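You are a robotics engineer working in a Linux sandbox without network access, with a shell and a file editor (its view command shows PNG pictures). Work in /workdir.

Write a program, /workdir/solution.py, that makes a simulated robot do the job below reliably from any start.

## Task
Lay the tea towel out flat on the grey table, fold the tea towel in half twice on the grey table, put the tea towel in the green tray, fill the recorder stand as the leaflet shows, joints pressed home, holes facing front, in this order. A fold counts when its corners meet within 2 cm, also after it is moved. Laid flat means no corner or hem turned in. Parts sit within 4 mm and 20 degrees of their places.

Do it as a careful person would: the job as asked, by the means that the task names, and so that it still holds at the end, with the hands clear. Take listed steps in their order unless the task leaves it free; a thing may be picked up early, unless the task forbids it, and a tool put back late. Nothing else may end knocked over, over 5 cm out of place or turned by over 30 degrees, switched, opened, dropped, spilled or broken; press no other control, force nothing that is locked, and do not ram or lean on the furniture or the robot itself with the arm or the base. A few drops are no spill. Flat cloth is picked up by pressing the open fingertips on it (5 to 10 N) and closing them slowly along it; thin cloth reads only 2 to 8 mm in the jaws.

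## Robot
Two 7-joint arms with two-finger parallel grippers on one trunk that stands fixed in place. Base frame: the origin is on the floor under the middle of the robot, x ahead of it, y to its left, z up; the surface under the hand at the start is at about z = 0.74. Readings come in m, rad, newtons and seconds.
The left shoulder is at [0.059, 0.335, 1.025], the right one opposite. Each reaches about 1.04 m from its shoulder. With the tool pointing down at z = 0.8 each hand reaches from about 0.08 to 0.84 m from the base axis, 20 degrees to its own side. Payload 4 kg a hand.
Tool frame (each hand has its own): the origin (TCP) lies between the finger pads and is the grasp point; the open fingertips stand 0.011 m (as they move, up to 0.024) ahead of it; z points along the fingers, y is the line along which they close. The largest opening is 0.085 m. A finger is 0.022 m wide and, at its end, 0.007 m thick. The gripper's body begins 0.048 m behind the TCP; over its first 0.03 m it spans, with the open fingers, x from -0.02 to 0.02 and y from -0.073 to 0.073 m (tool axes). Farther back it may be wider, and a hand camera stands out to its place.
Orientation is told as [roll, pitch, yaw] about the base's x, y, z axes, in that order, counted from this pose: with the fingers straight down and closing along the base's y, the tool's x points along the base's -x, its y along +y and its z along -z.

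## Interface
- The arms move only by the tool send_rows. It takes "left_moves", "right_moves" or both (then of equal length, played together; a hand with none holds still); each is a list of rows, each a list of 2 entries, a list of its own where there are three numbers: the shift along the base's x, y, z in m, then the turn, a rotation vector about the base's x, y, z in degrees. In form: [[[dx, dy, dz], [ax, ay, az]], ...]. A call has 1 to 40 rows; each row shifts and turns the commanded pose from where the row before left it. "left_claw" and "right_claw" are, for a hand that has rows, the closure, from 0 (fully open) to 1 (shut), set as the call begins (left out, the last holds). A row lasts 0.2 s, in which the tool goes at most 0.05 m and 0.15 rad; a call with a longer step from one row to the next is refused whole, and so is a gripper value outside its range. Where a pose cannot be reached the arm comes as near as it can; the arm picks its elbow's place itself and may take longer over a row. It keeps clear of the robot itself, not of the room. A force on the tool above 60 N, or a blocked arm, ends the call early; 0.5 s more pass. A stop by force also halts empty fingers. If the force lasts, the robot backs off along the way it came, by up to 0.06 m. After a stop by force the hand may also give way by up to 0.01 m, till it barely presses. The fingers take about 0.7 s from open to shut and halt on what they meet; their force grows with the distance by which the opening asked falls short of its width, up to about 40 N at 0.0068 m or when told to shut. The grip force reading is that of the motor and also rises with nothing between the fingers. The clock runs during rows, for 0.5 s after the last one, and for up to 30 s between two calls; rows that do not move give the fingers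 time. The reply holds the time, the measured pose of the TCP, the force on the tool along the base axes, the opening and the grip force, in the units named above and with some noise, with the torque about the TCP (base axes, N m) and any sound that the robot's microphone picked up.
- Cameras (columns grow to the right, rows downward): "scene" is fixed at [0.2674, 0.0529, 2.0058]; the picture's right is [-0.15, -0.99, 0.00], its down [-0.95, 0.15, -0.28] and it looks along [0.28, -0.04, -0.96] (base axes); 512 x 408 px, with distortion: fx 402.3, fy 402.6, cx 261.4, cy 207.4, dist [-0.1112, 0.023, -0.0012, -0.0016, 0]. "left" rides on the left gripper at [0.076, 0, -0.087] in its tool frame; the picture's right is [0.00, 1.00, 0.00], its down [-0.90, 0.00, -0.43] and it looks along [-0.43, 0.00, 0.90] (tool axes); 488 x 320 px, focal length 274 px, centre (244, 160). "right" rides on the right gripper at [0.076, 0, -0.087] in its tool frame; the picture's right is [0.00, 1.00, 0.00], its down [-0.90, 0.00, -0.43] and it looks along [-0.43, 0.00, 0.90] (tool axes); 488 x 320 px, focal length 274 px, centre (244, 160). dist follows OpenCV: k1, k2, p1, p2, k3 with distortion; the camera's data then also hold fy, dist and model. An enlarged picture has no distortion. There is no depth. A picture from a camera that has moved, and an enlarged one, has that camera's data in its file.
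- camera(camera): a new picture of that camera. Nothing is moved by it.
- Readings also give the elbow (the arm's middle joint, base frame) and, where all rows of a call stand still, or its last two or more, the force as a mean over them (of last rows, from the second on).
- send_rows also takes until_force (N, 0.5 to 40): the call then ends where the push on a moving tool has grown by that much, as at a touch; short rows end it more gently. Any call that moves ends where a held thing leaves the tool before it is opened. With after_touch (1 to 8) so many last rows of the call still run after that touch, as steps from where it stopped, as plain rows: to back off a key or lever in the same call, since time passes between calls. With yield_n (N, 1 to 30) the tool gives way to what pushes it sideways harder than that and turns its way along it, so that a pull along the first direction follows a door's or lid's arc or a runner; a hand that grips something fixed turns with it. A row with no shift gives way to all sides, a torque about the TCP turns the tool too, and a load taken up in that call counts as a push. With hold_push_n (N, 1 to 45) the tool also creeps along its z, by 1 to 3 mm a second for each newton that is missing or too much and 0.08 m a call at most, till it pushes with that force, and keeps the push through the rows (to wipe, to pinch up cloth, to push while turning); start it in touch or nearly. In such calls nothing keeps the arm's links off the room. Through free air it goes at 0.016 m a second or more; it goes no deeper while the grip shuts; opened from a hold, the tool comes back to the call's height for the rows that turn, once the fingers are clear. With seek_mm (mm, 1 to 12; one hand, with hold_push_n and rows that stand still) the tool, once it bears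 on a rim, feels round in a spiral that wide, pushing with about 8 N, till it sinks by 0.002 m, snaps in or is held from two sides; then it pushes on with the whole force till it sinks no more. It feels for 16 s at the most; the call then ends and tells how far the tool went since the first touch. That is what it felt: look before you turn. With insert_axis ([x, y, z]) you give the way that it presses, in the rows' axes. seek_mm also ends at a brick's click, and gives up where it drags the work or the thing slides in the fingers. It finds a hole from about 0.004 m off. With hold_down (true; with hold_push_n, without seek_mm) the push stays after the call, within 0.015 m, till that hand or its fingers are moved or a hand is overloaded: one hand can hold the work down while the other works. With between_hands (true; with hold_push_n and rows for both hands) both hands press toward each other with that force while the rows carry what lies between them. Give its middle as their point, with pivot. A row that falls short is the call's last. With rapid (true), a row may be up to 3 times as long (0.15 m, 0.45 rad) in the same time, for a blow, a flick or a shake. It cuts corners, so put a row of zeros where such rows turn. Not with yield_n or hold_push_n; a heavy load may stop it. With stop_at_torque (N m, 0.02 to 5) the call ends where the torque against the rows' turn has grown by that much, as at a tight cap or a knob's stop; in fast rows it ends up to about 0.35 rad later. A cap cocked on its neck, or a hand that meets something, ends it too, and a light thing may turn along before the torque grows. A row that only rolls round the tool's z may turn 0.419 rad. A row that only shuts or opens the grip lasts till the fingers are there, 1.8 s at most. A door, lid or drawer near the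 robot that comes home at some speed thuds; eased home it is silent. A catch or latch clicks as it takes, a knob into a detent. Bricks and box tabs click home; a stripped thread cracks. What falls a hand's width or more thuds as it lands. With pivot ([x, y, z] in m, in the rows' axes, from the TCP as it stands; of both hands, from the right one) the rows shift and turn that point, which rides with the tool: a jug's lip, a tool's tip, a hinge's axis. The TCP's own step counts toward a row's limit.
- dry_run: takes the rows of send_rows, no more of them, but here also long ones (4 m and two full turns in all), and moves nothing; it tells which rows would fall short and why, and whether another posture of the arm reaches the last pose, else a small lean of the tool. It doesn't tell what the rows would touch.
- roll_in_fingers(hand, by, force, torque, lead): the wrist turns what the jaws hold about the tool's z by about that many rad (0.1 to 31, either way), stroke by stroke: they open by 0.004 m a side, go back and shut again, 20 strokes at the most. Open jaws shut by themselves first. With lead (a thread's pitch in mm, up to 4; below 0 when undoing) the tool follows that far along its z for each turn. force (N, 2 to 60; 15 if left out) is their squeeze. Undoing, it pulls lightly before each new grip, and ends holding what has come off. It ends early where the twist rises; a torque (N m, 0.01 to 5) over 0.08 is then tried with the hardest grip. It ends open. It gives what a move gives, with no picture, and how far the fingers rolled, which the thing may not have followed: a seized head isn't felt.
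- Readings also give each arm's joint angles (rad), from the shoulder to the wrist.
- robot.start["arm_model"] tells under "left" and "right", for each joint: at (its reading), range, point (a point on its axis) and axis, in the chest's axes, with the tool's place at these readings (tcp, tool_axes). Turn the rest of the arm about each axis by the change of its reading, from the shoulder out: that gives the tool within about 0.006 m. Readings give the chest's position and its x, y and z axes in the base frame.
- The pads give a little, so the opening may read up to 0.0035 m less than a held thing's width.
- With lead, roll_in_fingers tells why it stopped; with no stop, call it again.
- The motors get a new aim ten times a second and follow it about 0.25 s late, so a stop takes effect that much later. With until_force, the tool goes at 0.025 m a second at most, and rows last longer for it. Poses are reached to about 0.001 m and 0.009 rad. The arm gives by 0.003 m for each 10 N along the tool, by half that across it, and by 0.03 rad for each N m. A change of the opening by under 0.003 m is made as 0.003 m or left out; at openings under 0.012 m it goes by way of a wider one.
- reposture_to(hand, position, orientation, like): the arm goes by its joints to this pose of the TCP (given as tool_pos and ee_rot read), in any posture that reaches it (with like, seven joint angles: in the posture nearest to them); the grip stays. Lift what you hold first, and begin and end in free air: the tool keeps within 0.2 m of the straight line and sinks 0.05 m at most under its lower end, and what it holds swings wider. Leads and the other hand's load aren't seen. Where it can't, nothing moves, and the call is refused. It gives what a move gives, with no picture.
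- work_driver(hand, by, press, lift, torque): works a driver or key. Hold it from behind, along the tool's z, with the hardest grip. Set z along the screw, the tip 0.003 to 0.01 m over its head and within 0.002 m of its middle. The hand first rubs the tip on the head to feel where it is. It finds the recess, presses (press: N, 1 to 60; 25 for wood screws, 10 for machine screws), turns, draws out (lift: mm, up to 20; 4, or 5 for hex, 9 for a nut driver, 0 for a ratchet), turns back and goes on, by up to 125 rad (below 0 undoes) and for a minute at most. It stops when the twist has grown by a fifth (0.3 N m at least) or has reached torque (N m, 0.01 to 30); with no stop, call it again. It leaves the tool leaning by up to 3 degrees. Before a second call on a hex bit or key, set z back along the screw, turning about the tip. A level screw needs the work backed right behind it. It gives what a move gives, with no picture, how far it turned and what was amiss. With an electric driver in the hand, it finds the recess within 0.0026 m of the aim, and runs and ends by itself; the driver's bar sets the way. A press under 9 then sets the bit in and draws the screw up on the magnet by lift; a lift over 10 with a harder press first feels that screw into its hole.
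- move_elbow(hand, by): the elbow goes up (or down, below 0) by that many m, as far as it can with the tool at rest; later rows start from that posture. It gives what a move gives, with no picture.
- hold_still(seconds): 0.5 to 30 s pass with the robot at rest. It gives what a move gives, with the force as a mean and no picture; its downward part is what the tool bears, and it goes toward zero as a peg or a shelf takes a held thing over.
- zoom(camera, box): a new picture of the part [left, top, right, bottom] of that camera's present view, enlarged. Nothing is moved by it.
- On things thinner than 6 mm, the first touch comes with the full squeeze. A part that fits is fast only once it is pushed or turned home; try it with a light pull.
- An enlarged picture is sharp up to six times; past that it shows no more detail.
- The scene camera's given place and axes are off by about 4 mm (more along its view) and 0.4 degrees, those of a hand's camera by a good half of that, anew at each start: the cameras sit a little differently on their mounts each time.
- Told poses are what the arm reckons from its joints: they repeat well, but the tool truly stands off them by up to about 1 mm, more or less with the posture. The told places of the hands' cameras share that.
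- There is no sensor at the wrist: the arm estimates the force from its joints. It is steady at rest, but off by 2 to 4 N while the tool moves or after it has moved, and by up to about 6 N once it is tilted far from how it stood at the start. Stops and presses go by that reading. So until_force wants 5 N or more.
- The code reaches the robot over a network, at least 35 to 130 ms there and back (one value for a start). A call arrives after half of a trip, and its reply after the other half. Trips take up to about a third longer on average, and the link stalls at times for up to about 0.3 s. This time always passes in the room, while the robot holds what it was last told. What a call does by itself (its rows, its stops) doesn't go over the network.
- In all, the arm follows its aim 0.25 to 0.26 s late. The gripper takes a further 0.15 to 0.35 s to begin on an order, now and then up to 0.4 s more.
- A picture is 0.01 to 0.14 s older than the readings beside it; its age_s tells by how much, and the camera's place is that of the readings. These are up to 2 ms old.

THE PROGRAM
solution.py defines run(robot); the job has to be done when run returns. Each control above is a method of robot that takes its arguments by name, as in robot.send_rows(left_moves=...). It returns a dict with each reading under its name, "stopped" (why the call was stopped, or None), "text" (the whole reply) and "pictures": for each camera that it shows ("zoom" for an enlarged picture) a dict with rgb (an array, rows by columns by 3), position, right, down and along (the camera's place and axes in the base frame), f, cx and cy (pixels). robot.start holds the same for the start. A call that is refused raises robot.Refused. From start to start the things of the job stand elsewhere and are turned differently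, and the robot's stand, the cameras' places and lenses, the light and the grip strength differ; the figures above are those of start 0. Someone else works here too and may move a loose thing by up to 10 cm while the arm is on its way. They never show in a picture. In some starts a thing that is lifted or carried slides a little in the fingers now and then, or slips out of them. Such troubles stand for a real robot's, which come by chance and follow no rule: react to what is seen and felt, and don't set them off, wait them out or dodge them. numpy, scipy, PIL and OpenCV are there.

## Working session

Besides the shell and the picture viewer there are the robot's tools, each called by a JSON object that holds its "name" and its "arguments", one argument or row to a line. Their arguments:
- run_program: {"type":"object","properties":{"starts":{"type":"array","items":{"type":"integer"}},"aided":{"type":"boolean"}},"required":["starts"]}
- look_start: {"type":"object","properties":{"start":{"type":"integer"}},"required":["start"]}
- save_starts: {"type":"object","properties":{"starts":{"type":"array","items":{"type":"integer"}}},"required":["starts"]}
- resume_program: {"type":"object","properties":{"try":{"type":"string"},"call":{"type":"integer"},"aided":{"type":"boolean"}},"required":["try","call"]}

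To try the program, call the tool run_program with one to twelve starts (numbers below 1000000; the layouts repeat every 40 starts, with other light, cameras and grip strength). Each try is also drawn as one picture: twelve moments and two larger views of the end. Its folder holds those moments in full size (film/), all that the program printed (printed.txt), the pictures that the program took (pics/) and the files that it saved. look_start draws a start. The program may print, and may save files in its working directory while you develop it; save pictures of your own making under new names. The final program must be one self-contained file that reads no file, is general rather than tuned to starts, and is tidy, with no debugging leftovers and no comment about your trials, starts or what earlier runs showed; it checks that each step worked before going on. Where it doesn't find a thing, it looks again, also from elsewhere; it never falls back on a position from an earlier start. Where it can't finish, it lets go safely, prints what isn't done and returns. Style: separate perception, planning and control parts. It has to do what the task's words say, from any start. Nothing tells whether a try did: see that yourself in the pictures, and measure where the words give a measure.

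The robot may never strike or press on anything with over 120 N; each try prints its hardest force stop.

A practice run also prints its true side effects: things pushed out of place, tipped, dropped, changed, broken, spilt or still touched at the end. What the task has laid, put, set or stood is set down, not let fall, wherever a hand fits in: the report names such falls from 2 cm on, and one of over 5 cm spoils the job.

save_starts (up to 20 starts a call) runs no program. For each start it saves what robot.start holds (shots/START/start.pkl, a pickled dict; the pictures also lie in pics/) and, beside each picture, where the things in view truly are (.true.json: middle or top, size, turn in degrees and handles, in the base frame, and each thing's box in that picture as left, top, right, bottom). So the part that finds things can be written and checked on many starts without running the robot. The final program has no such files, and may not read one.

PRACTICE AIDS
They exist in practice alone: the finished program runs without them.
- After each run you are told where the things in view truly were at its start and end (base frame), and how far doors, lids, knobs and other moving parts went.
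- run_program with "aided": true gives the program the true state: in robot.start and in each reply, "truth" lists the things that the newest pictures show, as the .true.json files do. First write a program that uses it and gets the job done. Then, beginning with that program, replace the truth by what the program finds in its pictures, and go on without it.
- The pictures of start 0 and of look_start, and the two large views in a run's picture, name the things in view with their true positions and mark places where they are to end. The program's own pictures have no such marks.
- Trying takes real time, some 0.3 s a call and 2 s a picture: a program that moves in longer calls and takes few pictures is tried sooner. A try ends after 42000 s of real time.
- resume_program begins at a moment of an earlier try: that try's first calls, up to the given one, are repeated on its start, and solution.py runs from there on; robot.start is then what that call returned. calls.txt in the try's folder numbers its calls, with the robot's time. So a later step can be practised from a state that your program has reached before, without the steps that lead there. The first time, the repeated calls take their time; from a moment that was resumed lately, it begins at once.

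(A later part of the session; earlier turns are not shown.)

```bash
cd /workdir && cat src/30_towel.py src/50_reach.py src/55_scene.py
```

```text
TOWEL_SIZE = np.array([0.39, 0.292])
HALF_SIZE = TOWEL_SIZE * [0.5, 1]
QUARTER_SIZE = TOWEL_SIZE[::-1] / 2
STRIPES = 7
STRIPE_FROM_HEM = 0.03
STRIPE_WIDTH = 0.009
CLOTH_Z = TABLE_Z + 0.002


@dataclass(eq=False)
class Corner:
    """A tip of the towel's outline; `sharp` and `free` tell how like a flat corner it is, close to it and farther in."""
    tip: np.ndarray
    inward: float
    sharp: float
    free: float
    height: float


@dataclass(eq=False)
class Sheet:
    """Four straight sides fitted to the towel's outline; `fault` is how far the outline strays from them."""
    corners: np.ndarray
    fault: float

    @property
    def middles(self):
        """The middles of the far, left, near and right side."""
        return (self.corners + np.roll(self.corners, 1, 0)) / 2

    @property
    def frame(self):
        """The middle, with its y axis through the middles of the left and right side."""
        _, left, _, right = self.middles
        return Frame((left + right) / 2, bearing(left - right) - 90)

    @property
    def size(self):
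        far, left, near, right = self.middles
        return np.array([length(far - near), length(left - right)])

    @property
    def sides(self):
        return np.linalg.norm(self.corners - np.roll(self.corners, 1, 0), axis=1)

    @property
    def skew(self):
        """How much longer the diagonal from the far left corner is than the other one."""
        return length(self.corners[0] - self.corners[2]) - length(self.corners[1] - self.corners[3])

    def measures(self, size, less, more):
        """Whether it is a clean oblong whose sides fall short of a size, or exceed it, by no more than given."""
        over = np.sort(self.sides) - np.sort(np.tile(size, 2))
        return -less < over.min() and over.max() < more and self.fault < 0.8 * less


class Towel:
    """The towel as a picture from above shows it; a second picture gives the heights of its tips."""

    def __init__(self, pictures, frame, aside=None, z=CLOTH_Z, step=0.001):
        self.above, self.aside = pictures[0], aside
        self.grid = Grid(frame, (0.7, 0.7), step)
        self.yellow = mosaic(pictures, self.grid, 'yellow', z)
        cloth = cv2.morphologyEx((self.yellow > 0.5).astype(np.uint8), cv2.MORPH_OPEN, self.grid.disc(0.003))
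        joined = cv2.morphologyEx(cloth, cv2.MORPH_CLOSE, self.grid.disc(0.024))
        labels, count = ndimage.label(joined)
        sizes = ndimage.sum(joined, labels, range(count + 1))
        self.mask = ndimage.binary_fill_holes((labels == np.argmax(sizes)) & (joined > 0))
        self.area = self.mask.sum() * step ** 2
        if self.area > 0.005:
            self.yellow *= cv2.dilate(self.mask.astype(np.uint8), self.grid.disc(0.007))
            line = max(cv2.findContours(self.mask.astype(np.uint8), cv2.RETR_EXTERNAL, cv2.CHAIN_APPROX_NONE)[0], key=len)
            self.outline = self.grid.world(line[:, 0, ::-1])
            self.centre = self.grid.world(ndimage.center_of_mass(self.mask))

    def sheet(self):
        frame = self.grid.frame
        frame = Frame(self.centre, frame.angle + wrap(cv2.minAreaRect(self.outline.astype(np.float32))[2] - frame.angle, 45))
        points, lines = frame.local(self.outline), []
        scaled = points / np.abs(points).max(0)
        for angle in range(0, 360, 90):
            out, along = heading(angle), heading(angle + 90)
            side = points[scaled @ out > 1.1 * np.abs(scaled @ along)]
            slope, offset = np.polyfit(side @ along, side @ out, 1) if len(side) > 5 else (0, 0)
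            lines.append([*(out - slope * along), -offset])
        crossings = np.cross(lines, np.roll(lines, -1, 0))
        corners = frame.world(crossings[:, :2] / crossings[:, 2:])
        rim = np.concatenate([np.linspace(a, b, 200) for a, b in zip(corners, np.roll(corners, 1, 0))])
        apart = np.linalg.norm(rim[:, None] - self.outline, axis=2)
        return Sheet(corners, float(max(apart.min(0).max(), apart.min(1).max())))

    def is_flat(self):
        return self.area > 0.96 * TOWEL_SIZE.prod() and self.sheet().measures(TOWEL_SIZE, 0.012, 0.012)

    def corner_match(self, frame, turn, reach):
        """How like a flat corner with its first stripe the cloth looks, up to `reach` from the tip; 1 at best.

        The frame points inward from the tip; `turn` is 1 where a short hem ends, going anticlockwise, and -1 where it begins.
        """
        steps = np.arange(-0.011, reach, 0.002)
        along, across = np.meshgrid(steps, steps, indexing='ij')
        inside = (along > 0) & (across > 0)
        off_stripe = np.abs(across - STRIPE_FROM_HEM) - STRIPE_WIDTH / 2
        yellow = self.grid.read(self.yellow, Frame(frame.origin, frame.angle - 45 * turn).world(np.stack([along, turn * across], -1)))
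        near_tip = along + across < 0.024
        faults = [1 - yellow[inside & (off_stripe > 0.001)].mean(), 1 - yellow[inside & near_tip].mean(),
                  yellow[inside & (off_stripe < -0.001)].mean(), yellow[across < 0].mean(), yellow[along < 0].mean()]
        return 1 - float(np.dot(faults, [1, 0.5, 0.5, 1, 1]))

    def raised(self, place):
        """The point on the line of sight through a place at which both pictures show the same cloth."""
        if self.aside is None:
            return at_height(place, CLOTH_Z)
        patch = at_height(Grid(Frame(place, 0), (0.024, 0.024), 0.001).points, CLOTH_Z)
        first, pixels = self.above.sample(self.above.like('yellow'), patch)[0], self.above.pixels(patch)

        def misfit(z):
            second, seen = self.aside.sample(self.aside.like('yellow'), self.above.on_plane(pixels, z))
            return np.abs(first - second).mean() if seen.all() else 1.0

        return self.above.on_plane(self.above.pixels(at_height(place, CLOTH_Z)), min(np.arange(0, 0.05, 0.002) + TABLE_Z, key=misfit))

    def corner(self, tip, inward, turn):
        frame, sharp = max((polished(Frame(tip, inward + more), lambda f: self.corner_match(f, turn, 0.04), 0.003, 6)
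                            for more in (-12, 12)), key=lambda result: result[1])
        if length(frame.origin - tip) > 0.012:
            frame = Frame(tip, inward)
            sharp = self.corner_match(frame, turn, 0.04)
        point = self.raised(frame.world([0.005, 0]))
        return Corner(point[:2] - 0.005 * heading(frame.angle), frame.angle, sharp, self.corner_match(frame, turn, 0.062),
                      point[2] - TABLE_Z)

    def tips(self):
        """The outline's pointed places, as their number in it and their inward direction."""
        line, span = self.outline, int(0.014 / self.grid.step)
        back, ahead = unit(np.roll(line, span, 0) - line), unit(np.roll(line, -span, 0) - line)
        bend = np.degrees(np.arctan2(ahead[:, 0] * back[:, 1] - ahead[:, 1] * back[:, 0], -(back * ahead).sum(1)))
        bend = ndimage.gaussian_filter1d(bend, 2, mode='wrap')
        peaks = np.flatnonzero((bend == ndimage.maximum_filter1d(bend, 2 * span, mode='wrap')) & (bend > 30))
        return [(i, bearing(ahead[i] - back[i]) + 90) for i in peaks]

    def stripe_ends(self):
        """1 at each place of the outline where a stripe runs out, and below 0 where one runs along it."""
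        along = unit(np.roll(self.outline, -6, 0) - np.roll(self.outline, 6, 0))
        white = self.grid.read(self.yellow, self.outline + 0.004 * along[:, ::-1] * [-1, 1]) < 0.5
        marks = np.zeros(len(white))
        for run, in ndimage.find_objects(ndimage.label(white)[0]):
            size = (run.stop - run.start) * self.grid.step
            marks[(run.start + run.stop) // 2] = float(size > 0.003) if size < 0.022 else -size / 0.04
        return marks

    def corners(self):
        """Each tip taken as either end of a short hem, by its number in the outline and that end."""
        return {(i, turn): self.corner(self.outline[i], inward, turn) for i, inward in self.tips() for turn in (-1, 1)}

    def hems(self):
        """Pairs of tips, anticlockwise, each with a merit for how like the ends of a short hem they are."""
        corners, marks, pairs = self.corners(), self.stripe_ends(), []
        for i, j in itertools.permutations({i for i, _ in corners}, 2):
            first, last = corners[i, -1], corners[j, 1]
            between = np.arange(i, i + (j - i) % len(marks)) % len(marks)
            way, chord = cv2.arcLength(self.outline[between][::5].astype(np.float32), False), length(first.tip - last.tip)
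            if 0.15 < chord < 0.32:
                merit = first.sharp + last.sharp - 0.2 * abs(marks[between].sum() - STRIPES) - 10 * max(0, way - 0.31)
                pairs.append((merit, first, last))
        return pairs


# ============================================================================
# Planning
# ============================================================================

SHOULDER = {'left': np.array([0.06, 0.335, 1.025]), 'right': np.array([0.06, -0.335, 1.025])}
UPPER_ARM, FOREARM, WRIST_TO_TCP = 0.421, 0.314, 0.31
WIDEST = 0.0853
CAMERA_IN_TOOL = np.array([0.076, 0.0, -0.087])
CAMERA_TILT = 25.5
DOWN_AXES = np.diag([-1.0, 1.0, -1.0])


def lean_matrix(lean):
    return turned([lean[1], -lean[0], 0], 1)


class Pose:
    """A tool pose: turned by `yaw` about the vertical, then tipped so that the fingers point toward `lean`.

    The length of `lean` is the angle from straight down. At yaw 180 the camera is on the far side.
    """

    def __init__(self, p, yaw=180.0, lean=(0, 0)):
        self.p, self.yaw, self.lean = np.array(p, float), float(yaw), np.array(lean, float)
        self.axes = lean_matrix(self.lean) @ turned(UP, self.yaw) @ DOWN_AXES

    @staticmethod
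    def of(p, axes, near_yaw=180.0):
        lean = unit(axes[:2, 2]) * np.degrees(np.arccos(np.clip(-axes[2, 2], -1, 1)))
        upright = lean_matrix(lean).T @ axes @ DOWN_AXES
        return Pose(p, near_yaw + wrap(bearing(upright[:, 0]) - near_yaw), lean)

    def shifted(self, by):
        return Pose(self.p + (at_height(by, 0.0) if len(by) == 2 else by), self.yaw, self.lean)

    def at_z(self, z):
        return Pose(at_height(self.p, z), self.yaw, self.lean)

    def backed(self, by):
        return self.shifted(-by * self.axes[:, 2])

    def toward(self, other, t):
        return Pose(self.p + t * (other.p - self.p), self.yaw + t * (other.yaw - self.yaw),
                    self.lean + t * (other.lean - self.lean))

    def turn_to(self, other):
        return abs(other.yaw - self.yaw) + length(other.lean - self.lean)

    def world(self, points):
        return self.p + np.asarray(points) @ self.axes.T

    def local(self, points):
        return (np.asarray(points) - self.p) @ self.axes

    def __repr__(s): return f'<{np.round(s.p, 4).tolist()} y{s.yaw:.0f} l{length(s.lean):.0f}@{bearing(s.lean):.0f}>'  # DBG


def middle_yaw(hand, pose):
    """The yaw at which the last wrist joint is in the middle of its range."""
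    return 180 + bearing(pose.backed(WRIST_TO_TCP).p - SHOULDER[hand])


def wrist_span(hand, pose):
    return length(pose.backed(WRIST_TO_TCP).p - SHOULDER[hand])


def forearm_to(wrist):
    """The direction of the forearm, elbow up, for a wrist that far from its shoulder."""
    span, along = length(wrist), unit(wrist)
    foot = (UPPER_ARM ** 2 - FOREARM ** 2 + span ** 2) / (2 * span)
    return unit((span - foot) * along - np.sqrt(UPPER_ARM ** 2 - foot ** 2) * unit(UP - along[2] * along))


def in_reach(hand, pose, twist=158):
    """Whether the arm gets to the pose elbow up, with room in its joints.

    The wrist has to stay bent downward: where it straightens, the elbow swings out sideways.
    """
    wrist = pose.p - WRIST_TO_TCP * pose.axes[:, 2] - SHOULDER[hand]
    near_trunk = wrist[0] < 0.08 + 0.1 * max(0, -SIDE[hand] * wrist[1])
    if near_trunk or not 0.31 < length(wrist) < 0.71 or abs(pose.yaw - 180 - bearing(wrist)) > twist:
        return False
    forearm, outward = forearm_to(wrist), at_height(unit(wrist[:2]), 0.0)
    under = forearm[2] * outward - (forearm @ outward) * UP
    return forearm @ pose.axes[:, 2] > np.cos(np.radians(108)) and under @ pose.axes[:, 2] > 0.2


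def eased(hand, pose, way=None, most=50):
    """The pose, leaned no more than the arm needs: along `way`, else along the line from the shoulder."""
    way = unit((pose.p - SHOULDER[hand])[:2]) if way is None else way
    options = (Pose(pose.p, pose.yaw, pose.lean + way * lean) for lean in sorted(range(-most, most + 1, 2), key=abs))
    return next((option for option in options if in_reach(hand, option, twist=np.inf)), None)


def unwound(hand, pose):
    """The same pose with its yaw inside the last joint's range."""
    middle = middle_yaw(hand, pose)
    return Pose(pose.p, middle + wrap(pose.yaw - middle), pose.lean)


def eye(target, yaw, tilt, distance):
    """The pose whose camera looks at the target along `yaw`, `tilt` away from straight down."""
    pose = Pose(np.zeros(3), yaw, heading(yaw) * (tilt - CAMERA_TILT))
    sight = lean_matrix(heading(yaw) * tilt) @ -UP
    return pose.shifted(np.asarray(target) - sight * distance - pose.world(CAMERA_IN_TOOL))


def finger_reach(opening):
    """How far the fingertips stand ahead of the TCP."""
    return np.sqrt(0.0571 ** 2 - (opening / 2 - 0.0051) ** 2) - 0.032


def hand_balls(opening):
    """Balls (x, y, z, radius in the tool frame) that fill the fingers, the gripper, the camera and the wrist."""
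    inner, tip = opening / 2, finger_reach(opening)
    links = [((inner + 0.0035, tip - 0.0035), (inner + 0.008, tip - 0.04), 0.011, 0.004),
             ((inner + 0.008, tip - 0.04), (inner + 0.0255, tip - 0.051), 0.0135, 0.007),
             ((inner + 0.0255, tip - 0.051), (0.062, -0.08), 0.0135, 0.007),
             ((inner + 0.008, tip - 0.046), (0.0132, -0.077), 0.0195, 0.007)]
    balls = [(x, side * y, z, radius) for start, end, half_width, radius in links for y, z in np.linspace(start, end, 5)
             for x in np.linspace(radius - half_width, half_width - radius, 3) for side in (1, -1)]
    balls += [(0, y, -0.1, 0.034) for y in (-0.012, 0.012)] + [(0, 0, z, 0.046) for z in np.arange(-0.33, -0.12, 0.025)]
    balls += [(x, y, -0.102, 0.02) for x in (-0.038, 0.055, 0.08) for y in (-0.012, 0.012)]
    return np.array(balls)


def placed(balls, pose):
    return np.column_stack([pose.world(balls[:, :3]), balls[:, 3]])


@dataclass(eq=False)
class Block:
    """An upright box to keep clear of."""
    frame: Frame
    size: np.ndarray
    top: float

    def distance(self, points):
        return outside(*(np.abs(self.frame.local(points)) - np.asarray(self.size) / 2).T, points[:, 2] - self.top)


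class Tent(Block):
    """A folded card that stands on its two long edges."""

    def distance(self, points):
        x, y = np.abs(self.frame.local(points)).T
        slope = unit([self.top - TABLE_Z, self.size[0] / 2])
        return outside(x * slope[0] + (points[:, 2] - self.top) * slope[1] - 0.01, y - self.size[1] / 2 - 0.01,
                       points[:, 2] - self.top)


class OtherHand:
    """The hand that stays where it is, with the margin that the robot keeps from it."""

    def __init__(self, pose):
        self.balls = placed(np.array([(0, 0, z, 0.085) for z in np.arange(-0.33, 0, 0.05)] + [(0.06, 0, -0.1, 0.07)]), pose)

    def distance(self, points):
        return (np.linalg.norm(points[:, None] - self.balls[:, :3], axis=2) - self.balls[:, 3]).min(1)


def clearance(balls, obstacles):
    return min((float((thing.distance(balls[:, :3]) - balls[:, 3]).min()) for thing in obstacles), default=1.0)


def room_blocks(table):
    """The walls behind and to the right of the table, and the robot's own stand."""
    return [Block(Frame(table.world([TABLE_SIZE[0] / 2 + 0.5, 0]), table.angle), (1, 4), 3),
            Block(Frame(table.world([0, -TABLE_SIZE[1] / 2 - 0.5]), table.angle), (4, 1), 3),
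            Block(Frame(np.zeros(2), 0), (0.4, 0.94), 0.75)]


class Chain:
    """An arm's joints, for foreseeing where its elbow goes."""

    def __init__(self, model, chest):
        self.zero, self.axes = np.array(model['at']), np.array(model['axis'], float)
        self.points = np.vstack([model['point'], model['tcp']]) + chest

    def joints(self, angles):
        points, axes = self.points.copy(), self.axes.copy()
        for i, angle in enumerate(np.degrees(angles - self.zero)):
            turn = turned(axes[i], angle)
            points[i + 1:] = points[i] + (points[i + 1:] - points[i]) @ turn.T
            axes[i + 1:] = axes[i + 1:] @ turn.T
        return points, axes

    def jacobian(self, angles):
        points, axes = self.joints(angles)
        return np.vstack([np.cross(axes, points[7] - points[:7]).T, axes.T])

    def safe_rows(self, angles, rows, walls):
        """How many of the rows can run before the elbow has swung too far aside or toward a wall."""
        angles = np.array(angles, float)
        for count, (shift, turn) in enumerate(rows):
            for _ in range(2):
                angles += np.linalg.pinv(self.jacobian(angles), 0.01) @ np.r_[shift, np.radians(turn)] / 2
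            shoulder, elbow, wrist = self.joints(angles)[0][[1, 3, 5]]
            aside = unit(np.cross(UP, wrist - shoulder))
            swing = (elbow - shoulder) @ aside
            room, best = (clearance(np.array([[*place, 0]]), walls) for place in (elbow, elbow - swing * aside))
            if abs(swing) > 0.15 or abs(angles[2]) > 0.8 or room < min(0.11, best - 0.025):
                return count
        return len(rows)

    def untwisting(self, angles):
        """Postures, all with the same tool pose, that take the twist out of the upper arm and so raise the elbow."""
        angles, count, postures = np.array(angles, float), int(abs(angles[2]) / 0.45) + 1, []
        step = -angles[2] / count / 10
        for _ in range(count):
            for _ in range(10):
                jacobian = self.jacobian(angles)
                angles += np.insert(np.linalg.pinv(np.delete(jacobian, 2, 1), 0.01) @ (-step * jacobian[:, 2]), 2, step)
            postures.append(angles.copy())
        return postures


def way_clearance(poses, balls, obstacles):
    """The least clearance along straight legs between poses."""
    steps = [a.toward(b, t) for a, b in zip(poses, poses[1:])
             for t in np.linspace(0, 1, int(length(b.p - a.p) / 0.012 + a.turn_to(b) / 8) + 2)]
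    return clearance(np.concatenate([placed(balls, pose) for pose in steps]), obstacles)


def route(hand, start, goal, balls, obstacles):
    """Poses that lead up, across and down to the goal, no higher than need be; None if there is no way."""
    def climb(pose, z):
        return [eased(hand, pose.at_z(level)) for level in np.linspace(pose.p[2], z, int((z - pose.p[2]) / 0.09) + 2)[1:]]

    walls = obstacles[:2]
    beside_wall = min(clearance(placed(balls, pose), walls) for pose in (start, goal))
    for bulge in (0, 0.1):
        for z in np.arange(max(start.p[2], goal.p[2]), 1.35, 0.025):
            up, down = climb(start, z), climb(goal, z)
            if None in up + down:
                break
            ends = [pose.shifted([0, bulge]) for pose in (up[-1], down[-1])]
            across = [eased(hand, ends[0].toward(ends[1], t)) for t in (np.linspace(0, 1, 5) if bulge else (0.25, 0.5, 0.75))]
            level = [up[-1], *across, down[-1]]
            if None not in across and way_clearance(level, balls, obstacles[2:]) > 0.022 \
                    and way_clearance(level, balls, walls) > min(0.022, beside_wall - 0.003):
                return [*up, *across, *down[::-1], goal]
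    return None


def viewpoint(hand, target, yaw, tilt, distance, obstacles, screens=()):
    """A clear, reachable camera pose near the one asked for, with no screen before the target; None if there is none."""
    changes = sorted(itertools.product(range(-40, 41, 10), range(-30, 21, 5), range(0, 21, 4)),
                     key=lambda c: abs(c[0]) + 2 * abs(c[1]) + 2 * c[2])
    balls = hand_balls(WIDEST)
    for more_yaw, more_tilt, farther in changes:
        pose = unwound(hand, eye(target, yaw + more_yaw, tilt + more_tilt, distance + farther / 100))
        sight = np.column_stack([np.linspace(target, pose.world(CAMERA_IN_TOOL), 30)[2:], np.full(28, 0.012)])
        if in_reach(hand, pose) and clearance(placed(balls, pose), obstacles) > 0.03 and clearance(sight, screens) > 0:
            return pose
    return None


SEAT_Z = {'rod': STAND_TOP_Z, 'foot': STAND_TOP_Z, 'middle': STAND_TOP_Z + 0.046, 'head': STAND_TOP_Z + 0.202}
LEAFLET_ORDER = [('rod', 'orange')] + [(kind, colour) for kind in ('foot', 'middle', 'head') for colour in COLOURS]


@dataclass(eq=False)
class Scene:
    """What is known of the things on the table."""
    table: Frame
    tray: Frame
    leaflet: Frame
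    stand: Frame
    board: Frame
    loose: dict = field(default_factory=dict)
    fitted: list = field(default_factory=list)

    def seat(self, kind, colour):
        """The part as it sits in the stand."""
        return Part(kind, colour, at_height(self.stand.world([SEAT_X[colour], 0]), SEAT_Z[kind]),
                    front=None if kind == 'rod' else at_height(-heading(self.stand.angle), 0.0))

    def support(self, place):
        """The height of the table, or of the board or stand that lies on it there."""
        for frame, size, top in ((self.board, BOARD_SIZE, BOARD_TOP_Z), (self.stand, STAND_SIZE, STAND_TOP_Z)):
            if box_distance(*frame.local(place), size) < 0.008:
                return top
        return TABLE_Z

    def parts(self, but=None):
        known = {**self.loose, **{key: self.seat(*key) for key in self.fitted}}
        return [part for key, part in known.items() if key != but]

    def search(self, pictures, key, grid):
        """Looks for a loose part in the pictures, away from the things that could be taken for it."""
        places = grid.points.reshape(-1, 2)
        allowed = (box_distance(*self.leaflet.local(places).T, LEAFLET_SIZE) > -0.02) \
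            & (box_distance(*self.table.local(places).T, TABLE_SIZE) < 0)
        for other in self.parts(key) + stand_discs(self.stand):
            if other.colour == key[1]:
                allowed &= other.distance(at_height(places, other.middle[2])) > 0.008
        return find_part(pictures, *key, grid, allowed.reshape(grid.shape), self.support)

    def obstacles(self, but=None):
        """All that a hand has to keep clear of, save the table top and the thing named."""
        things = room_blocks(self.table) + self.parts(but) + [
            Tent(self.leaflet, LEAFLET_SIZE, TABLE_Z + LEAFLET_HEIGHT), Block(self.stand, STAND_SIZE, STAND_TOP_Z),
            Block(self.board, BOARD_SIZE, BOARD_TOP_Z if self.loose or self.fitted else BOARD_TOP_Z + 0.21)]
        things += [Part('peg', 'black', at_height(self.stand.world([x, 0]), STAND_TOP_Z + 0.006)) for x in SEAT_X.values()]
        things += [Part('peg', 'wood', at_height(self.board.world([x, y]), BOARD_TOP_Z))
                   for x in np.arange(-2, 3) * 0.064 for y in (-0.034, 0.034)]
        return things + ([Block(self.tray, TRAY_SIZE, TRAY_RIM_Z)] if but != 'tray' else [])
```

```bash
cd /workdir && cat src/60_cloth.py src/70_arms.py src/75_survey.py
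```

```text
FINGERTIP = 0.022
TOUCH_Z = TABLE_Z + 0.029
PINCH_OPENING = 0.052
CORNER_INSET = 0.045
CREASE_INSET = {'left': 0.022, 'right': 0.013}
CREASE_OPENING = 0.044
RIDGE = 0.014
SCOOP_OPENING = 0.06
SCOOP_LEAN = 45
NIP_OPENING = 0.036
OVERHANG = 0.026
DRAG_OPENING = 0.066
TIP_INSET = 0.018
HEM_MARGIN = 0.028
OFF_EDGE = 0.022
ELBOW_ROOM = 0.25
TOUCHING = TOUCH_Z - TABLE_Z - FINGERTIP


def towel_lane(scene):
    """The frame, on the table's front edge, of a strip beside the stand and the leaflet that takes the open towel."""
    table = scene.table
    things = ((scene.stand, STAND_SIZE), (scene.leaflet, LEAFLET_SIZE + 0.02), (scene.board, BOARD_SIZE + 0.08))
    free_from = max(table.local(frame.corners(size))[:, 1].max() for frame, size in things)
    for margin in (0.07, 0.055, 0.04):
        lane = Frame(table.world([-TABLE_SIZE[0] / 2, free_from + margin + TOWEL_SIZE[1] / 2]), table.angle)
        if length(lane.world(TOWEL_SIZE * [1, -0.42]) - SHOULDER['right'][:2]) < 0.77:
            break
    return lane


def tray_berth(table):
    """Where the tray waits, at the table's left end, while the towel needs the room."""
    x, y = (TABLE_SIZE - TRAY_SIZE - [0.07, 0.03]) / 2
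    return Frame(table.world([np.clip(0.69 - table.world([0, y])[0], -x, x), y]), table.angle)


def tray_slide(frames):
    """Poses of the left hand on the tray's left rim, all with one lean, for the tray in each of the frames."""
    for lean in sorted(range(-30, 45, 2), key=abs):
        poses = [Pose(at_height(frame.world([0, TRAY_SIZE[1] / 2 - 0.0015]), TRAY_RIM_Z + 0.007), frame.angle + 180,
                      lean * heading(frame.angle)) for frame in frames]
        if all(in_reach('left', pose) and in_reach('left', pose.backed(0.05)) for pose in poses):
            return poses
    raise Trouble('the tray is out of reach')


def arm_balls(hand, pose, opening):
    """Balls that fill the forearm and the hand, save the fingertips."""
    wrist, balls = pose.backed(WRIST_TO_TCP).p, hand_balls(opening)
    forearm = [[*(wrist - far * forearm_to(wrist - SHOULDER[hand])), 0.046] for far in np.arange(0, FOREARM, 0.04)]
    return np.concatenate([placed(balls[balls[:, 2] < -0.01], pose), forearm])


def room_for(hand, pose, opening, obstacles):
    """The clearance of the arm in the pose and on the way down to it."""
    balls = arm_balls(hand, pose, opening)
    return clearance(np.concatenate([balls, balls - 0.07 * np.r_[pose.axes[:, 2], 0]]), obstacles)


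def room_between(leg, opening):
    left, right = (arm_balls(hand, leg[hand], opening) for hand in HANDS)
    return float((np.linalg.norm(left[:, None, :3] - right[:, :3], axis=2) - left[:, 3:] - right[:, 3]).min())


def beside(left, right):
    """The left hand's pose, moved aside as far as the right arm needs to come and go."""
    return left.shifted([0, max(0, ELBOW_ROOM - (left.p[1] - right.p[1]))])


def pinch_pose(hand, place, jaw_line, near_yaw, obstacles=()):
    """A pose with both fingertips on the table, either side of the place along the line; None if there is none."""
    yaw = near_yaw + wrap(jaw_line + 90 - near_yaw, 90)
    for lean in sorted(range(-44, 45, 2), key=abs):
        pose = Pose(at_height(place, TOUCH_Z), yaw, lean * heading(yaw))
        if in_reach(hand, pose) and room_for(hand, pose, PINCH_OPENING, obstacles) > 0.008:
            return pose
    return None


def tip_pose(hand, point, yaw, obstacles=(), ways=(0,)):
    """A pose with the shut fingertips at the point, leaned no more than need be; None if there is none."""
    outward = bearing(np.asarray(point) - SHOULDER[hand])
    for lean, way in itertools.product(sorted(range(-50, 71, 2), key=abs), ways):
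        pose = Pose(point, yaw, lean * heading(outward + way)).backed(FINGERTIP)
        if in_reach(hand, pose) and (not obstacles or room_for(hand, pose, 0, obstacles) > 0.015):
            return pose
    return None


def hem_line(lane):
    """How far along the lane a hem may lie for the hands to stand nearly upright on its corners."""
    return next((x for x in np.arange(0.38, 0.28, -0.01) if length(lane.world([x, -0.12]) - SHOULDER['right'][:2]) < 0.73), 0.28)


@dataclass(eq=False)
class Grip:
    """A pinch near a tip: the pose, the way into the cloth, and that way and the yaw in the lane once the towel is laid."""
    pose: Pose
    inward: float
    laid_inward: float
    laid_yaw: float


def corner_grip(hand, corner, inward, laid_inward, laid_yaw, obstacles):
    yaw = laid_yaw + wrap(inward - laid_inward)
    pose = pinch_pose(hand, corner.tip + CORNER_INSET * heading(corner.inward), inward, yaw, obstacles)
    return pose and Grip(pose, inward, laid_inward, laid_yaw)


@dataclass(eq=False)
class Hem:
    """Two tips of the towel, by the hand that takes each; `facing` is 1 for a far hem and -1 for a near one."""
    corners: dict
    facing: int

    @property
    def frame(self):
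        """The middle between the tips, facing away from the robot."""
        left, right = (self.corners[hand].tip for hand in HANDS)
        return Frame((left + right) / 2, wrap(bearing(left - right) - 90))

    def diagonal(self, hand):
        """The way into the cloth from a corner of the straight hem, in its frame."""
        return -SIDE[hand] * (90 + 45 * self.facing)

    def grips(self, obstacles):
        """Pinches along the tips' diagonals or, failing that, square to the hem; None if there is no room for either."""
        square = 90 + 90 * self.facing
        for ways in ({hand: (corner.inward, self.diagonal(hand), 180 - 45 * self.facing * SIDE[hand])
                      for hand, corner in self.corners.items()},
                     {hand: (self.frame.angle + square, square, 180 + 90 * SIDE[hand]) for hand in HANDS}):
            grips = {hand: corner_grip(hand, self.corners[hand], *ways[hand], obstacles) for hand in HANDS}
            if None not in grips.values() and room_between({hand: grips[hand].pose for hand in HANDS}, PINCH_OPENING) > 0.02:
                return grips
        return None

    def straightening(self, goal, obstacles):
        """Legs for two fingertips that press on the tips and draw the hem straight at the goal; None if there are none."""
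        start, ways = self.frame, {}
        for hand, corner in self.corners.items():
            inset, inward = TIP_INSET + min(corner.height, 0.02) / 2, self.diagonal(hand)
            turn = np.clip(wrap(start.angle + inward - corner.inward), -50, 50)
            ways[hand] = np.linspace((*start.local(corner.tip + inset * heading(corner.inward)), 180 - turn),
                                     (*([0, SIDE[hand] * TOWEL_SIZE[1] / 2] + inset * heading(inward)), 180), 5)
        legs = []
        for i, (*place, angle) in enumerate(np.linspace((*start.origin, start.angle), (*goal.origin, goal.angle), 5)):
            legs.append({hand: tip_pose(hand, at_height(Frame(np.array(place), angle).world(way[i, :2]), TABLE_Z + TOUCHING),
                                        angle + way[i, 2], obstacles, (0, -30, 30)) for hand, way in ways.items()})
        return None if any(None in leg.values() or room_between(leg, 0) < 0.03 for leg in legs) else legs


def best_hem(towel, lane, facing):
    """The likeliest short hem on the table, if it can be one that faces as given (0 for either); None if there is none."""
    hems = []
    for merit, first, last in towel.hems():
        hem = Hem({'left': last, 'right': first}, 1)
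        if abs(wrap(hem.frame.angle - lane.angle - 15)) > 90:
            hem = Hem({'left': first, 'right': last}, -1)
        if lane.local([first.tip, last.tip])[:, 0].max() > 0.008:
            hems.append((merit + facing * hem.facing - (abs(wrap(hem.frame.angle - lane.angle - 25)) > 80), hem))
    return max(hems, key=lambda item: item[0])[1] if hems else None


def any_corner(towel, obstacles):
    """A grip on the most corner-like tip that a hand can pinch, by that hand."""
    corners = sorted(towel.corners().values(), key=lambda corner: -corner.sharp)
    for corner, hand, laid_yaw in itertools.product(corners, HANDS, (90, 270)):
        grip = corner_grip(hand, corner, corner.inward, 180, laid_yaw, obstacles)
        if grip:
            return {hand: grip}
    raise Trouble('no corner of the towel can be reached')


def squaring(sheet, obstacles):
    """Legs for two fingertips that stretch the shorter diagonal, farther than it springs back; None if there are none."""
    left, right = sheet.corners[[1, 3] if sheet.skew > 0 else [0, 2]]
    along, legs = unit(left - right), []
    for inset in (0.045, 0.045 - 0.35 * (abs(sheet.skew) + 0.011)):
        legs.append({hand: tip_pose(hand, at_height(corner - SIDE[hand] * inset * along, TABLE_Z + TOUCHING), 180, obstacles,
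                                    (0, -30, 30)) for hand, corner in zip(HANDS, (left, right))})
    return None if any(None in leg.values() for leg in legs) else legs


def dragging(start, goal, turn, obstacles):
    """Legs for one open hand that presses on cloth, slides it to the goal and turns it; None if there are none."""
    options = []
    for hand, yaw in itertools.product(HANDS, range(60, 301, 30)):
        way = np.linspace((*start, yaw - turn / 2), (*goal, yaw + turn / 2), 5)
        poses = [pinch_pose(hand, row[:2], row[2] + 90, row[2], obstacles) for row in way]
        if None not in poses:
            effort = max(length(pose.lean) for pose in poses) + abs(yaw - 180) / 30 + 5 * (hand == 'right')
            options.append((effort, [{hand: pose} for pose in poses]))
    return min(options, key=lambda option: option[0])[1] if options else None


def holding(frame, height, grips, obstacles):
    """Poses on a frame's y axis, tipped about it no more than need be; `grips` holds each hand's y, yaw and lean along y."""
    for pitch in sorted(range(-36, 37, 3), key=abs) if height > TOUCHING else [0]:
        leg = {}
        for hand, (y, yaw, lean) in grips.items():
            pose = Pose(at_height(frame.world([0, y]), TABLE_Z + FINGERTIP + height), frame.angle + yaw, lean * frame.axes[1])
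            leg[hand] = Pose.of(pose.p, turned(at_height(frame.axes[1], 0.0), pitch) @ pose.axes, pose.yaw)
        if all(in_reach(*item) for item in leg.items()) and (len(leg) == 1 or room_between(leg, DRAG_OPENING) > 0.02) \
                and all(room_for(*item, DRAG_OPENING, obstacles) > 0.012 for item in leg.items()):
            return leg
    return None


def folding(sheet, lane, obstacles):
    """Legs that take up the ends of the middle line, let the halves hang, and draw them onto the lane over the table's edge."""
    crease, hang = sheet.frame, HALF_SIZE[0] - RIDGE
    inward = -0.07 * crease.axes[0] * (crease.origin[0] > 0.5)
    across = np.linspace((*(crease.origin + inward), crease.angle), (*lane.world([-OFF_EDGE, 0]), lane.angle), 5)
    end = max(hang + 0.04, 0.49 - lane.origin[0])
    way = [(-OFF_EDGE, 0.014), (end - 0.01, 0.012), (end, 0.03)]
    stations = [(crease, TOUCHING), (crease, 0.05), *((Frame(row[:2], row[2]), hang + 0.025) for row in across),
                *((Frame(lane.world([x, 0]), lane.angle), height) for x, height in way)]
    for right_lean, left_lean, left_yaw in itertools.product((0, 8, 16), (0, -8, 8), (270, 90)):
        legs = []
        for frame, height in stations:
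            left, right = (sheet.size[1] / 2 - CREASE_INSET[hand] - 0.002 * (height > TOUCHING) for hand in HANDS)
            legs.append(holding(frame, height, {'left': (left, left_yaw, left_lean), 'right': (-right, 270, right_lean)}, obstacles))
        if None not in legs:
            return legs
    raise Trouble('the middle of the towel is out of reach')


def side_pose(hand, frame, point, roll=0, lean=SCOOP_LEAN, opening=0):
    """A hand that leans in from its own side of a frame, with its lower fingertip at a point: x, y and height.

    It leans farther than asked where its wrist would come too near the shoulder.
    """
    for more in range(16):
        pose = Pose(at_height(frame.world(point[:2]), TABLE_Z + point[2]), frame.angle + 180 + SIDE[hand] * roll,
                    -SIDE[hand] * (lean + more) * frame.axes[1])
        pose = pose.shifted(pose.axes @ [0, SIDE[hand] * opening / 2, -finger_reach(opening)])
        if wrist_span(hand, pose) > 0.285:
            break
    return pose


def ledge(table, lane):
    """The place on the table's front edge at which the left hand can get under a corner that juts out."""
    for y in np.linspace(np.clip(table.local(lane.origin)[1] + 0.08, 0.22, 0.32), 0.32, 11):
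        frame = Frame(table.world([-TABLE_SIZE[0] / 2, y]), table.angle)
        if length(side_pose('left', frame, (-OVERHANG, -0.015, 0)).lean) < SCOOP_LEAN + 3.5:
            break
    return frame


def at_ledge(edge, size):
    """The middle of a folded towel whose near left corner juts out at the ledge."""
    return edge.world(size[::-1] * [0.5, -0.5] - [OVERHANG, 0])


def scooping(edge, depth):
    """Poses that lift an overhanging corner on the lower finger, and poses by opening that shut the upper finger on it."""
    under, low = -0.002 - 0.66 * depth, -0.02 - 0.5 * depth
    way = [(-0.023, y, height) for y, height in ((0.018, 0.05), (0.018, low), (under, low), (under, 0.009), (-depth, 0.009))]
    held = (0.017 - OVERHANG, -depth, 0.009)
    return ([side_pose('left', edge, point, opening=SCOOP_OPENING) for point in way + [held]],
            {opening: side_pose('left', edge, held, opening=opening) for opening in (0.04, 0.022, 0.01, 0)})


def turning(half, goal, holder, obstacles):
    """Legs that slide the halved towel round, the left hand pressing on it and the right one, at `holder`, gripping its crease."""
    legs = []
    for *origin, angle in np.linspace((*half.origin, half.angle), (*goal.origin, goal.angle), 7):
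        frame = Frame(np.array(origin), angle)
        right = Pose.of(at_height(frame.world(half.local(holder.p)), holder.p[2]), turned(UP, angle - half.angle) @ holder.axes)
        legs.append({'left': pinch_pose('left', frame.world([0, 0.105]), angle, angle + 270, obstacles), 'right': right})
    if any(leg['left'] is None for leg in legs):
        raise Trouble('the halved towel cannot be turned')
    return legs


def flipping(edge, tips, ends):
    """Legs that turn the near end of the towel over onto the far one; the fingertips go from `tips` to the x in `ends`."""
    way = [(0.07, 0.035, 40, 5), (0.28, 0.083, 75, 18), (0.54, 0.126, 100, 26), (0.8, 0.098, 130, 32), (0.95, 0.052, 158, 37),
           (1, 0.018, 176, 40)]
    return [{hand: side_pose(hand, edge, (x + part * (ends[hand] - x), y - SIDE[hand] * (0.001 + 0.008 * heading(roll)[1]), height),
                             roll, SCOOP_LEAN if hand == 'left' else lean) for hand, (x, y) in tips.items()}
            for part, height, roll, lean in way]


def pitched(hand, pose, axis):
    """The pose, tipped about a level axis through its fingertips no more than the arm needs."""
    for pitch in range(0, 70, 2):
        option = Pose.of(pose.backed(-FINGERTIP).p, turned(at_height(axis, 0.0), -pitch) @ pose.axes, pose.yaw).backed(FINGERTIP)
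        if wrist_span(hand, option) < 0.7:
            return option
    raise Trouble('the tray is out of reach')


def nipping(edge, corner):
    """The right hand's pose astride the overhanging end of the second crease."""
    x, y = edge.local(corner) + [0.026, 0.016]
    return Pose(at_height(edge.world([max(x, 0.002) - NIP_OPENING / 2, y]), TOUCH_Z + 0.005), edge.angle + 90)


def stowing(edge, tips, shift):
    """Legs that lift the folded towel by its hems, held at `tips`, till it hangs, and lay it down again `shift` away."""
    way = [(0, 0.02, 0.05, 25), (0, 0.09, 0.14, 60), (0, 0.16, 0.19, 80), (0, 0.18, 0.245, 80), (1, 0.2, 0.245, 80),
           (1, 0.205, 0.195, 80), (1, 0.15, 0.165, 70), (1, 0.03, 0.06, 30), (1, 0, 0.025, 0)]
    legs = []
    for part, ahead, height, roll in way:
        left, right = (tips[hand] + part * shift + [ahead, 0] for hand in HANDS)
        behind = (right[0] - left[0]) * heading(-roll)
        poses = {'left': side_pose('left', edge, (*left, height), roll, 33),
                 'right': Pose(at_height(edge.world([left[0] + behind[0], right[1] + 0.004]), TABLE_Z + height + behind[1]),
                               edge.angle + 90).backed(FINGERTIP)}
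        legs.append({hand: pitched(hand, pose, edge.axes[1]) for hand, pose in poses.items()})
    return legs


def laying(grips, width, facing, lane):
    """Legs that lift tips, `width` apart, until the towel hangs free, and lay it along the lane the way that the hem faces."""
    def pose(hand, x, height):
        place, yaw = lane.world([x, SIDE[hand] * width / 2]), lane.angle + grips[hand].laid_yaw
        return tip_pose(hand, at_height(place, TABLE_Z + height), yaw) if height else pinch_pose(hand, place, yaw + 90, yaw)

    if facing > 0:
        x = hem_line(lane) - 0.05
        way = [(x - 0.06, 0.22), (x - 0.12, 0.4), (-OFF_EDGE, 0.4), *np.linspace((-OFF_EDGE, 0.27), (x - 0.08, 0.05), 4), (x, 0)]
    else:
        way = [(0.16, 0.22), (0.3, 0.4), (0.52, 0.38), *np.linspace((0.45, 0.31), (0.18, 0.05), 4), (0.11, 0)]
    legs = [{hand: pose(hand, *station) for hand in grips} for station in way]
    if any(None in leg.values() for leg in legs):
        raise Trouble('the towel cannot be carried there')
    return legs

# ============================================================================
# Control
# ============================================================================

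STILL = [[0, 0, 0], [0, 0, 0]]


class Arms:
    """Moves the hands through poses and takes their pictures."""

    def __init__(self, robot):
        self.robot, self.now = robot, robot.start
        self.mount = {hand: np.zeros(6) for hand in HANDS}
        self.grey = {hand: None for hand in HANDS}
        self.samples = {hand: [] for hand in HANDS}
        self.chains = {hand: Chain(robot.start['arm_model'][hand], robot.start['chest position']) for hand in HANDS}
        self.walls = room_blocks(Frame(np.array([1.0, 0.12]), 0))
        self.heard = ''
        self.calls = 0  # DBG

    def pose(self, hand):
        axes = Rotation.from_euler('xyz', self.now[hand + '_ee_rot']).as_matrix() @ DOWN_AXES
        pose = Pose.of(self.now[hand + '_tool_pos'], axes)
        roll = np.degrees(self.now[hand + '_joint angles'][6])
        return Pose.of(pose.p, axes, middle_yaw(hand, pose) - SIDE[hand] * roll)

    def gap(self, hand):
        return self.now[hand + '_finger_gap']

    def force(self, hand):
        return np.array(self.now[hand + '_ft_force'])

    def rows(self, legs, step):
        """Rows that take the hands together through legs, each a dict of poses by hand."""
        at = {hand: self.pose(hand) for hand in legs[0]}
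        rows = {hand: [] for hand in at}
        for leg in legs:
            count = int(max(max(length(leg[h].p - at[h].p) / step, at[h].turn_to(leg[h]) / 8) for h in at)) + 1
            for hand in at:
                way = [at[hand].toward(leg[hand], t) for t in np.linspace(0, 1, count + 1)]
                rows[hand] += [[(b.p - a.p).tolist(), Rotation.from_matrix(b.axes @ a.axes.T).as_rotvec(degrees=True).tolist()]
                               for a, b in zip(way, way[1:])]
            at = leg
        return rows

    def send(self, rows, opening=None, **options):
        for first in range(0, len(next(iter(rows.values()))), 40):
            moves = {hand + '_moves': own[first:first + 40] for hand, own in rows.items()}
            claws = {hand + '_claw': float(np.clip(1 - opening / WIDEST, 0, 1)) for hand in rows if opening is not None}
            self.now = self.robot.send_rows(**moves, **claws, **options)
            self.heard += str(self.now.get('heard') or '')
            self.calls += 1; self.truth = {**getattr(self, 'truth', {}), **{t['name']: t for t in self.now.get('truth') or []}}  # DBG
            log(f"   #{self.calls} t{self.now['time_s']:.0f}", *[f"{h[0]}{self.pose(h)} F{self.now[h + '_ft_force']} g{self.gap(h)} e{np.round(self.now[h + '_elbow'], 2).tolist()}" for h in rows], *options.values(), self.now.get('heard', ''), (self.now['stopped'] or '').split(':')[-1][:50], *[l for l in self.now['text'].splitlines() if 'leant' in l or 'first touch' in l])  # DBG
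            if getattr(self, 'watch', 0): log('      C', *[(np.array(t['own_corners']) * 1000 - [0, 0, 740]).round().astype(int).tolist() + [t['top_z']] for t in self.now.get('truth') or [] if t['name'] == 'tea towel'])  # DBG
            if self.now['stopped']:
                break
        return self.now['stopped']

    def move(self, *legs, step=0.045, rest=0, **options):
        """Moves through the legs; returns why the move was stopped, if it was."""
        return self.send({hand: rows + [STILL] * rest for hand, rows in self.rows(legs, step).items()}, **options)

    def arrived(self, leg, within=0.006):
        return all(length(self.pose(hand).p - pose.p) < within and self.pose(hand).turn_to(pose) < 600 * within
                   for hand, pose in leg.items())

    def go(self, *legs, step=0.045, **options):
        """A move through free air that has to arrive; an elbow that swings aside is raised on the way."""
        rows, raised = self.rows(legs, step), False
        while any(rows.values()):
            safe = {hand: self.chains[hand].safe_rows(self.now[hand + '_joint angles'], own, self.walls)
                    for hand, own in rows.items()}
            hand = min(safe, key=safe.get)
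            count = max(safe[hand], raised)
            if count and self.send({hand: own[:count] for hand, own in rows.items()}, **options):
                raise Trouble(self.now['stopped'])
            rows = {hand: own[count:] for hand, own in rows.items()}
            if rows[hand]:
                self.raise_elbow(hand)
                raised = True
        if not self.arrived(legs[-1]):
            if not self.arrived(legs[-1], 0.03) or self.move(legs[-1], step=step) or not self.arrived(legs[-1]):
                log('SHORT', legs[-1], [l for l in self.now['text'].splitlines() if 'short' in l])  # DBG
                raise Trouble('a hand did not get where it was sent')

    def raise_elbow(self, hand):
        pose = dict(position=self.now[hand + '_tool_pos'], orientation=self.now[hand + '_ee_rot'])
        with contextlib.suppress(self.robot.Refused):
            for angles in self.chains[hand].untwisting(self.now[hand + '_joint angles']):
                self.calls += 1; t0 = self.now['time_s']; q0 = self.now[hand + '_joint angles']  # DBG
                self.now = self.robot.reposture_to(hand=hand, like=angles.tolist(), **pose)
                log('   elbow', hand, q0[2], angles[2], np.abs(angles - self.now[hand + '_joint angles']).max(), 'dev', length(self.chains[hand].joints((angles + q0) / 2)[0][7] - self.chains[hand].joints(angles)[0][7]), self.now['time_s'] - t0)  # DBG

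    def stay(self, hands, rows=1, **options):
        return self.send({hand: [STILL] * rows for hand in hands}, **options)

    def tune(self, hand, pictures):
        """Learns from these pictures and earlier ones how a camera sits and how it shows grey."""
        self.samples[hand] = self.samples[hand][:5] + pictures
        self.mount[hand] = mount_error(self.samples[hand])
        self.grey[hand] = table_grey(self.samples[hand][:5])

    def tuned(self, hand, data):
        return Picture(data, self.mount[hand], self.grey[hand])

    def picture(self, hand):
        reply = self.robot.camera(camera=hand)
        self.keep(hand, reply)  # DBG
        return self.tuned(hand, reply['pictures'][hand])

    def close_up(self, hand, target, size):
        """An enlarged picture that shows at least `size` about the target."""
        seen = (self.pose(hand).local(target) - CAMERA_IN_TOOL) @ turned([0, -1, 0], CAMERA_TILT)
        half = PICTURE_SIZE / 2 * np.clip(FOCAL * size / seen[2] / PICTURE_SIZE[1], 1 / 6, 1)
        middle = np.clip(PICTURE_SIZE / 2 + FOCAL * np.array([seen[1], -seen[0]]) / seen[2], half, PICTURE_SIZE - half)
        reply = self.robot.zoom(camera=hand, box=[round(value) for value in (*(middle - half), *(middle + half))])
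        self.keep(hand, reply)  # DBG
        return self.tuned(hand, reply['pictures']['zoom'])

    def keep(self, hand, reply):  # DBG
        self.calls += 1; self.truth = {**getattr(self, 'truth', {}), **{t['name']: t for t in reply.get('truth') or []}}  # DBG
        KEEP.append(dict(next(iter(reply['pictures'].values())), hand=hand, call=self.calls, truth=self.truth, mount=self.mount.get(hand), grey=self.grey.get(hand), poses={h: (self.pose(h).p, self.pose(h).yaw, self.pose(h).lean, self.gap(h)) for h in HANDS}))  # DBG


SURVEY_VIEWS = [((0.6, 0.33), 80, 20, 0.48), ((0.6, 0.1), 280, 25, 0.5), ((0.68, 0.28), 180, 0, 0.5),
                ((0.45, 0.28), 180, 0, 0.5)]
SECOND_VIEWS = [((0.62, 0.4), 180, 0, 0.58), ((0.7, 0.16), 180, -8, 0.56), ((0.42, 0.2), 180, 0, 0.58)]
REST = {hand: Pose([0.45, 0.4 * SIDE[hand], 1.13], 180 + 90 * SIDE[hand]) for hand in HANDS}


def look_round(arms, views):
    """Pictures by both hands; each view is given for the left hand, and the right one mirrors it."""
    pictures = {hand: [] for hand in HANDS}
    for (x, y), yaw, tilt, distance in views:
        arms.go({hand: eye([x, y * SIDE[hand], TABLE_Z], 180 + (yaw - 180) * SIDE[hand], tilt, distance) for hand in HANDS})
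        for hand in HANDS:
            pictures[hand].append(arms.picture(hand))
    return pictures


def survey(arms):
    """Tunes the hand cameras and finds the table and the large things on it."""
    for hand in HANDS:
        arms.raise_elbow(hand)
    arms.go({hand: arms.pose(hand).at_z(1.1) for hand in HANDS}, opening=WIDEST)
    pictures = []
    for hand, own in look_round(arms, SURVEY_VIEWS).items():
        arms.tune(hand, own + [Picture(arms.robot.start['pictures'][hand])])
        pictures += [arms.tuned(hand, picture.data) for picture in own]
    for again in (True, False):
        table = find_table(pictures)
        things = [table and find(pictures, table) for find in (find_tray, find_leaflet, find_stand, find_board)]
        log('survey', table, things)  # DBG
        if None not in things:
            arms.walls = room_blocks(table)
            return Scene(table, *things)
        if again:
            pictures = sum(look_round(arms, SECOND_VIEWS).values(), [])
    raise Trouble('the table, tray, leaflet, stand or board was not found')


class Worker:
    """What the two jobs share: getting a hand about the table and looking at things."""

    def __init__(self, arms, scene):
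        self.arms, self.scene = arms, scene

    def obstacles(self, hand, but=None):
        return self.scene.obstacles(but) + [OtherHand(self.arms.pose(OTHER[hand]))]

    def travel(self, hand, goal, balls=None, but=None, **options):
        balls = hand_balls(WIDEST) if balls is None else balls
        way = route(hand, self.arms.pose(hand), goal, balls, self.obstacles(hand, but))
        if way is None:
            raise Trouble('there is no clear way for the hand')
        self.arms.go(*({hand: pose} for pose in way), **options)

    def look(self, hand, target, yaw, tilt, distance, size=None, screens=()):
        """A picture of the target by an empty hand, enlarged to a thing's size if that is given."""
        pose = viewpoint(hand, target, yaw, tilt, distance, self.obstacles(hand), screens)
        if pose is None:
            return None
        self.travel(hand, pose, opening=WIDEST)
        return self.arms.picture(hand) if size is None else self.arms.close_up(hand, target, size)
```

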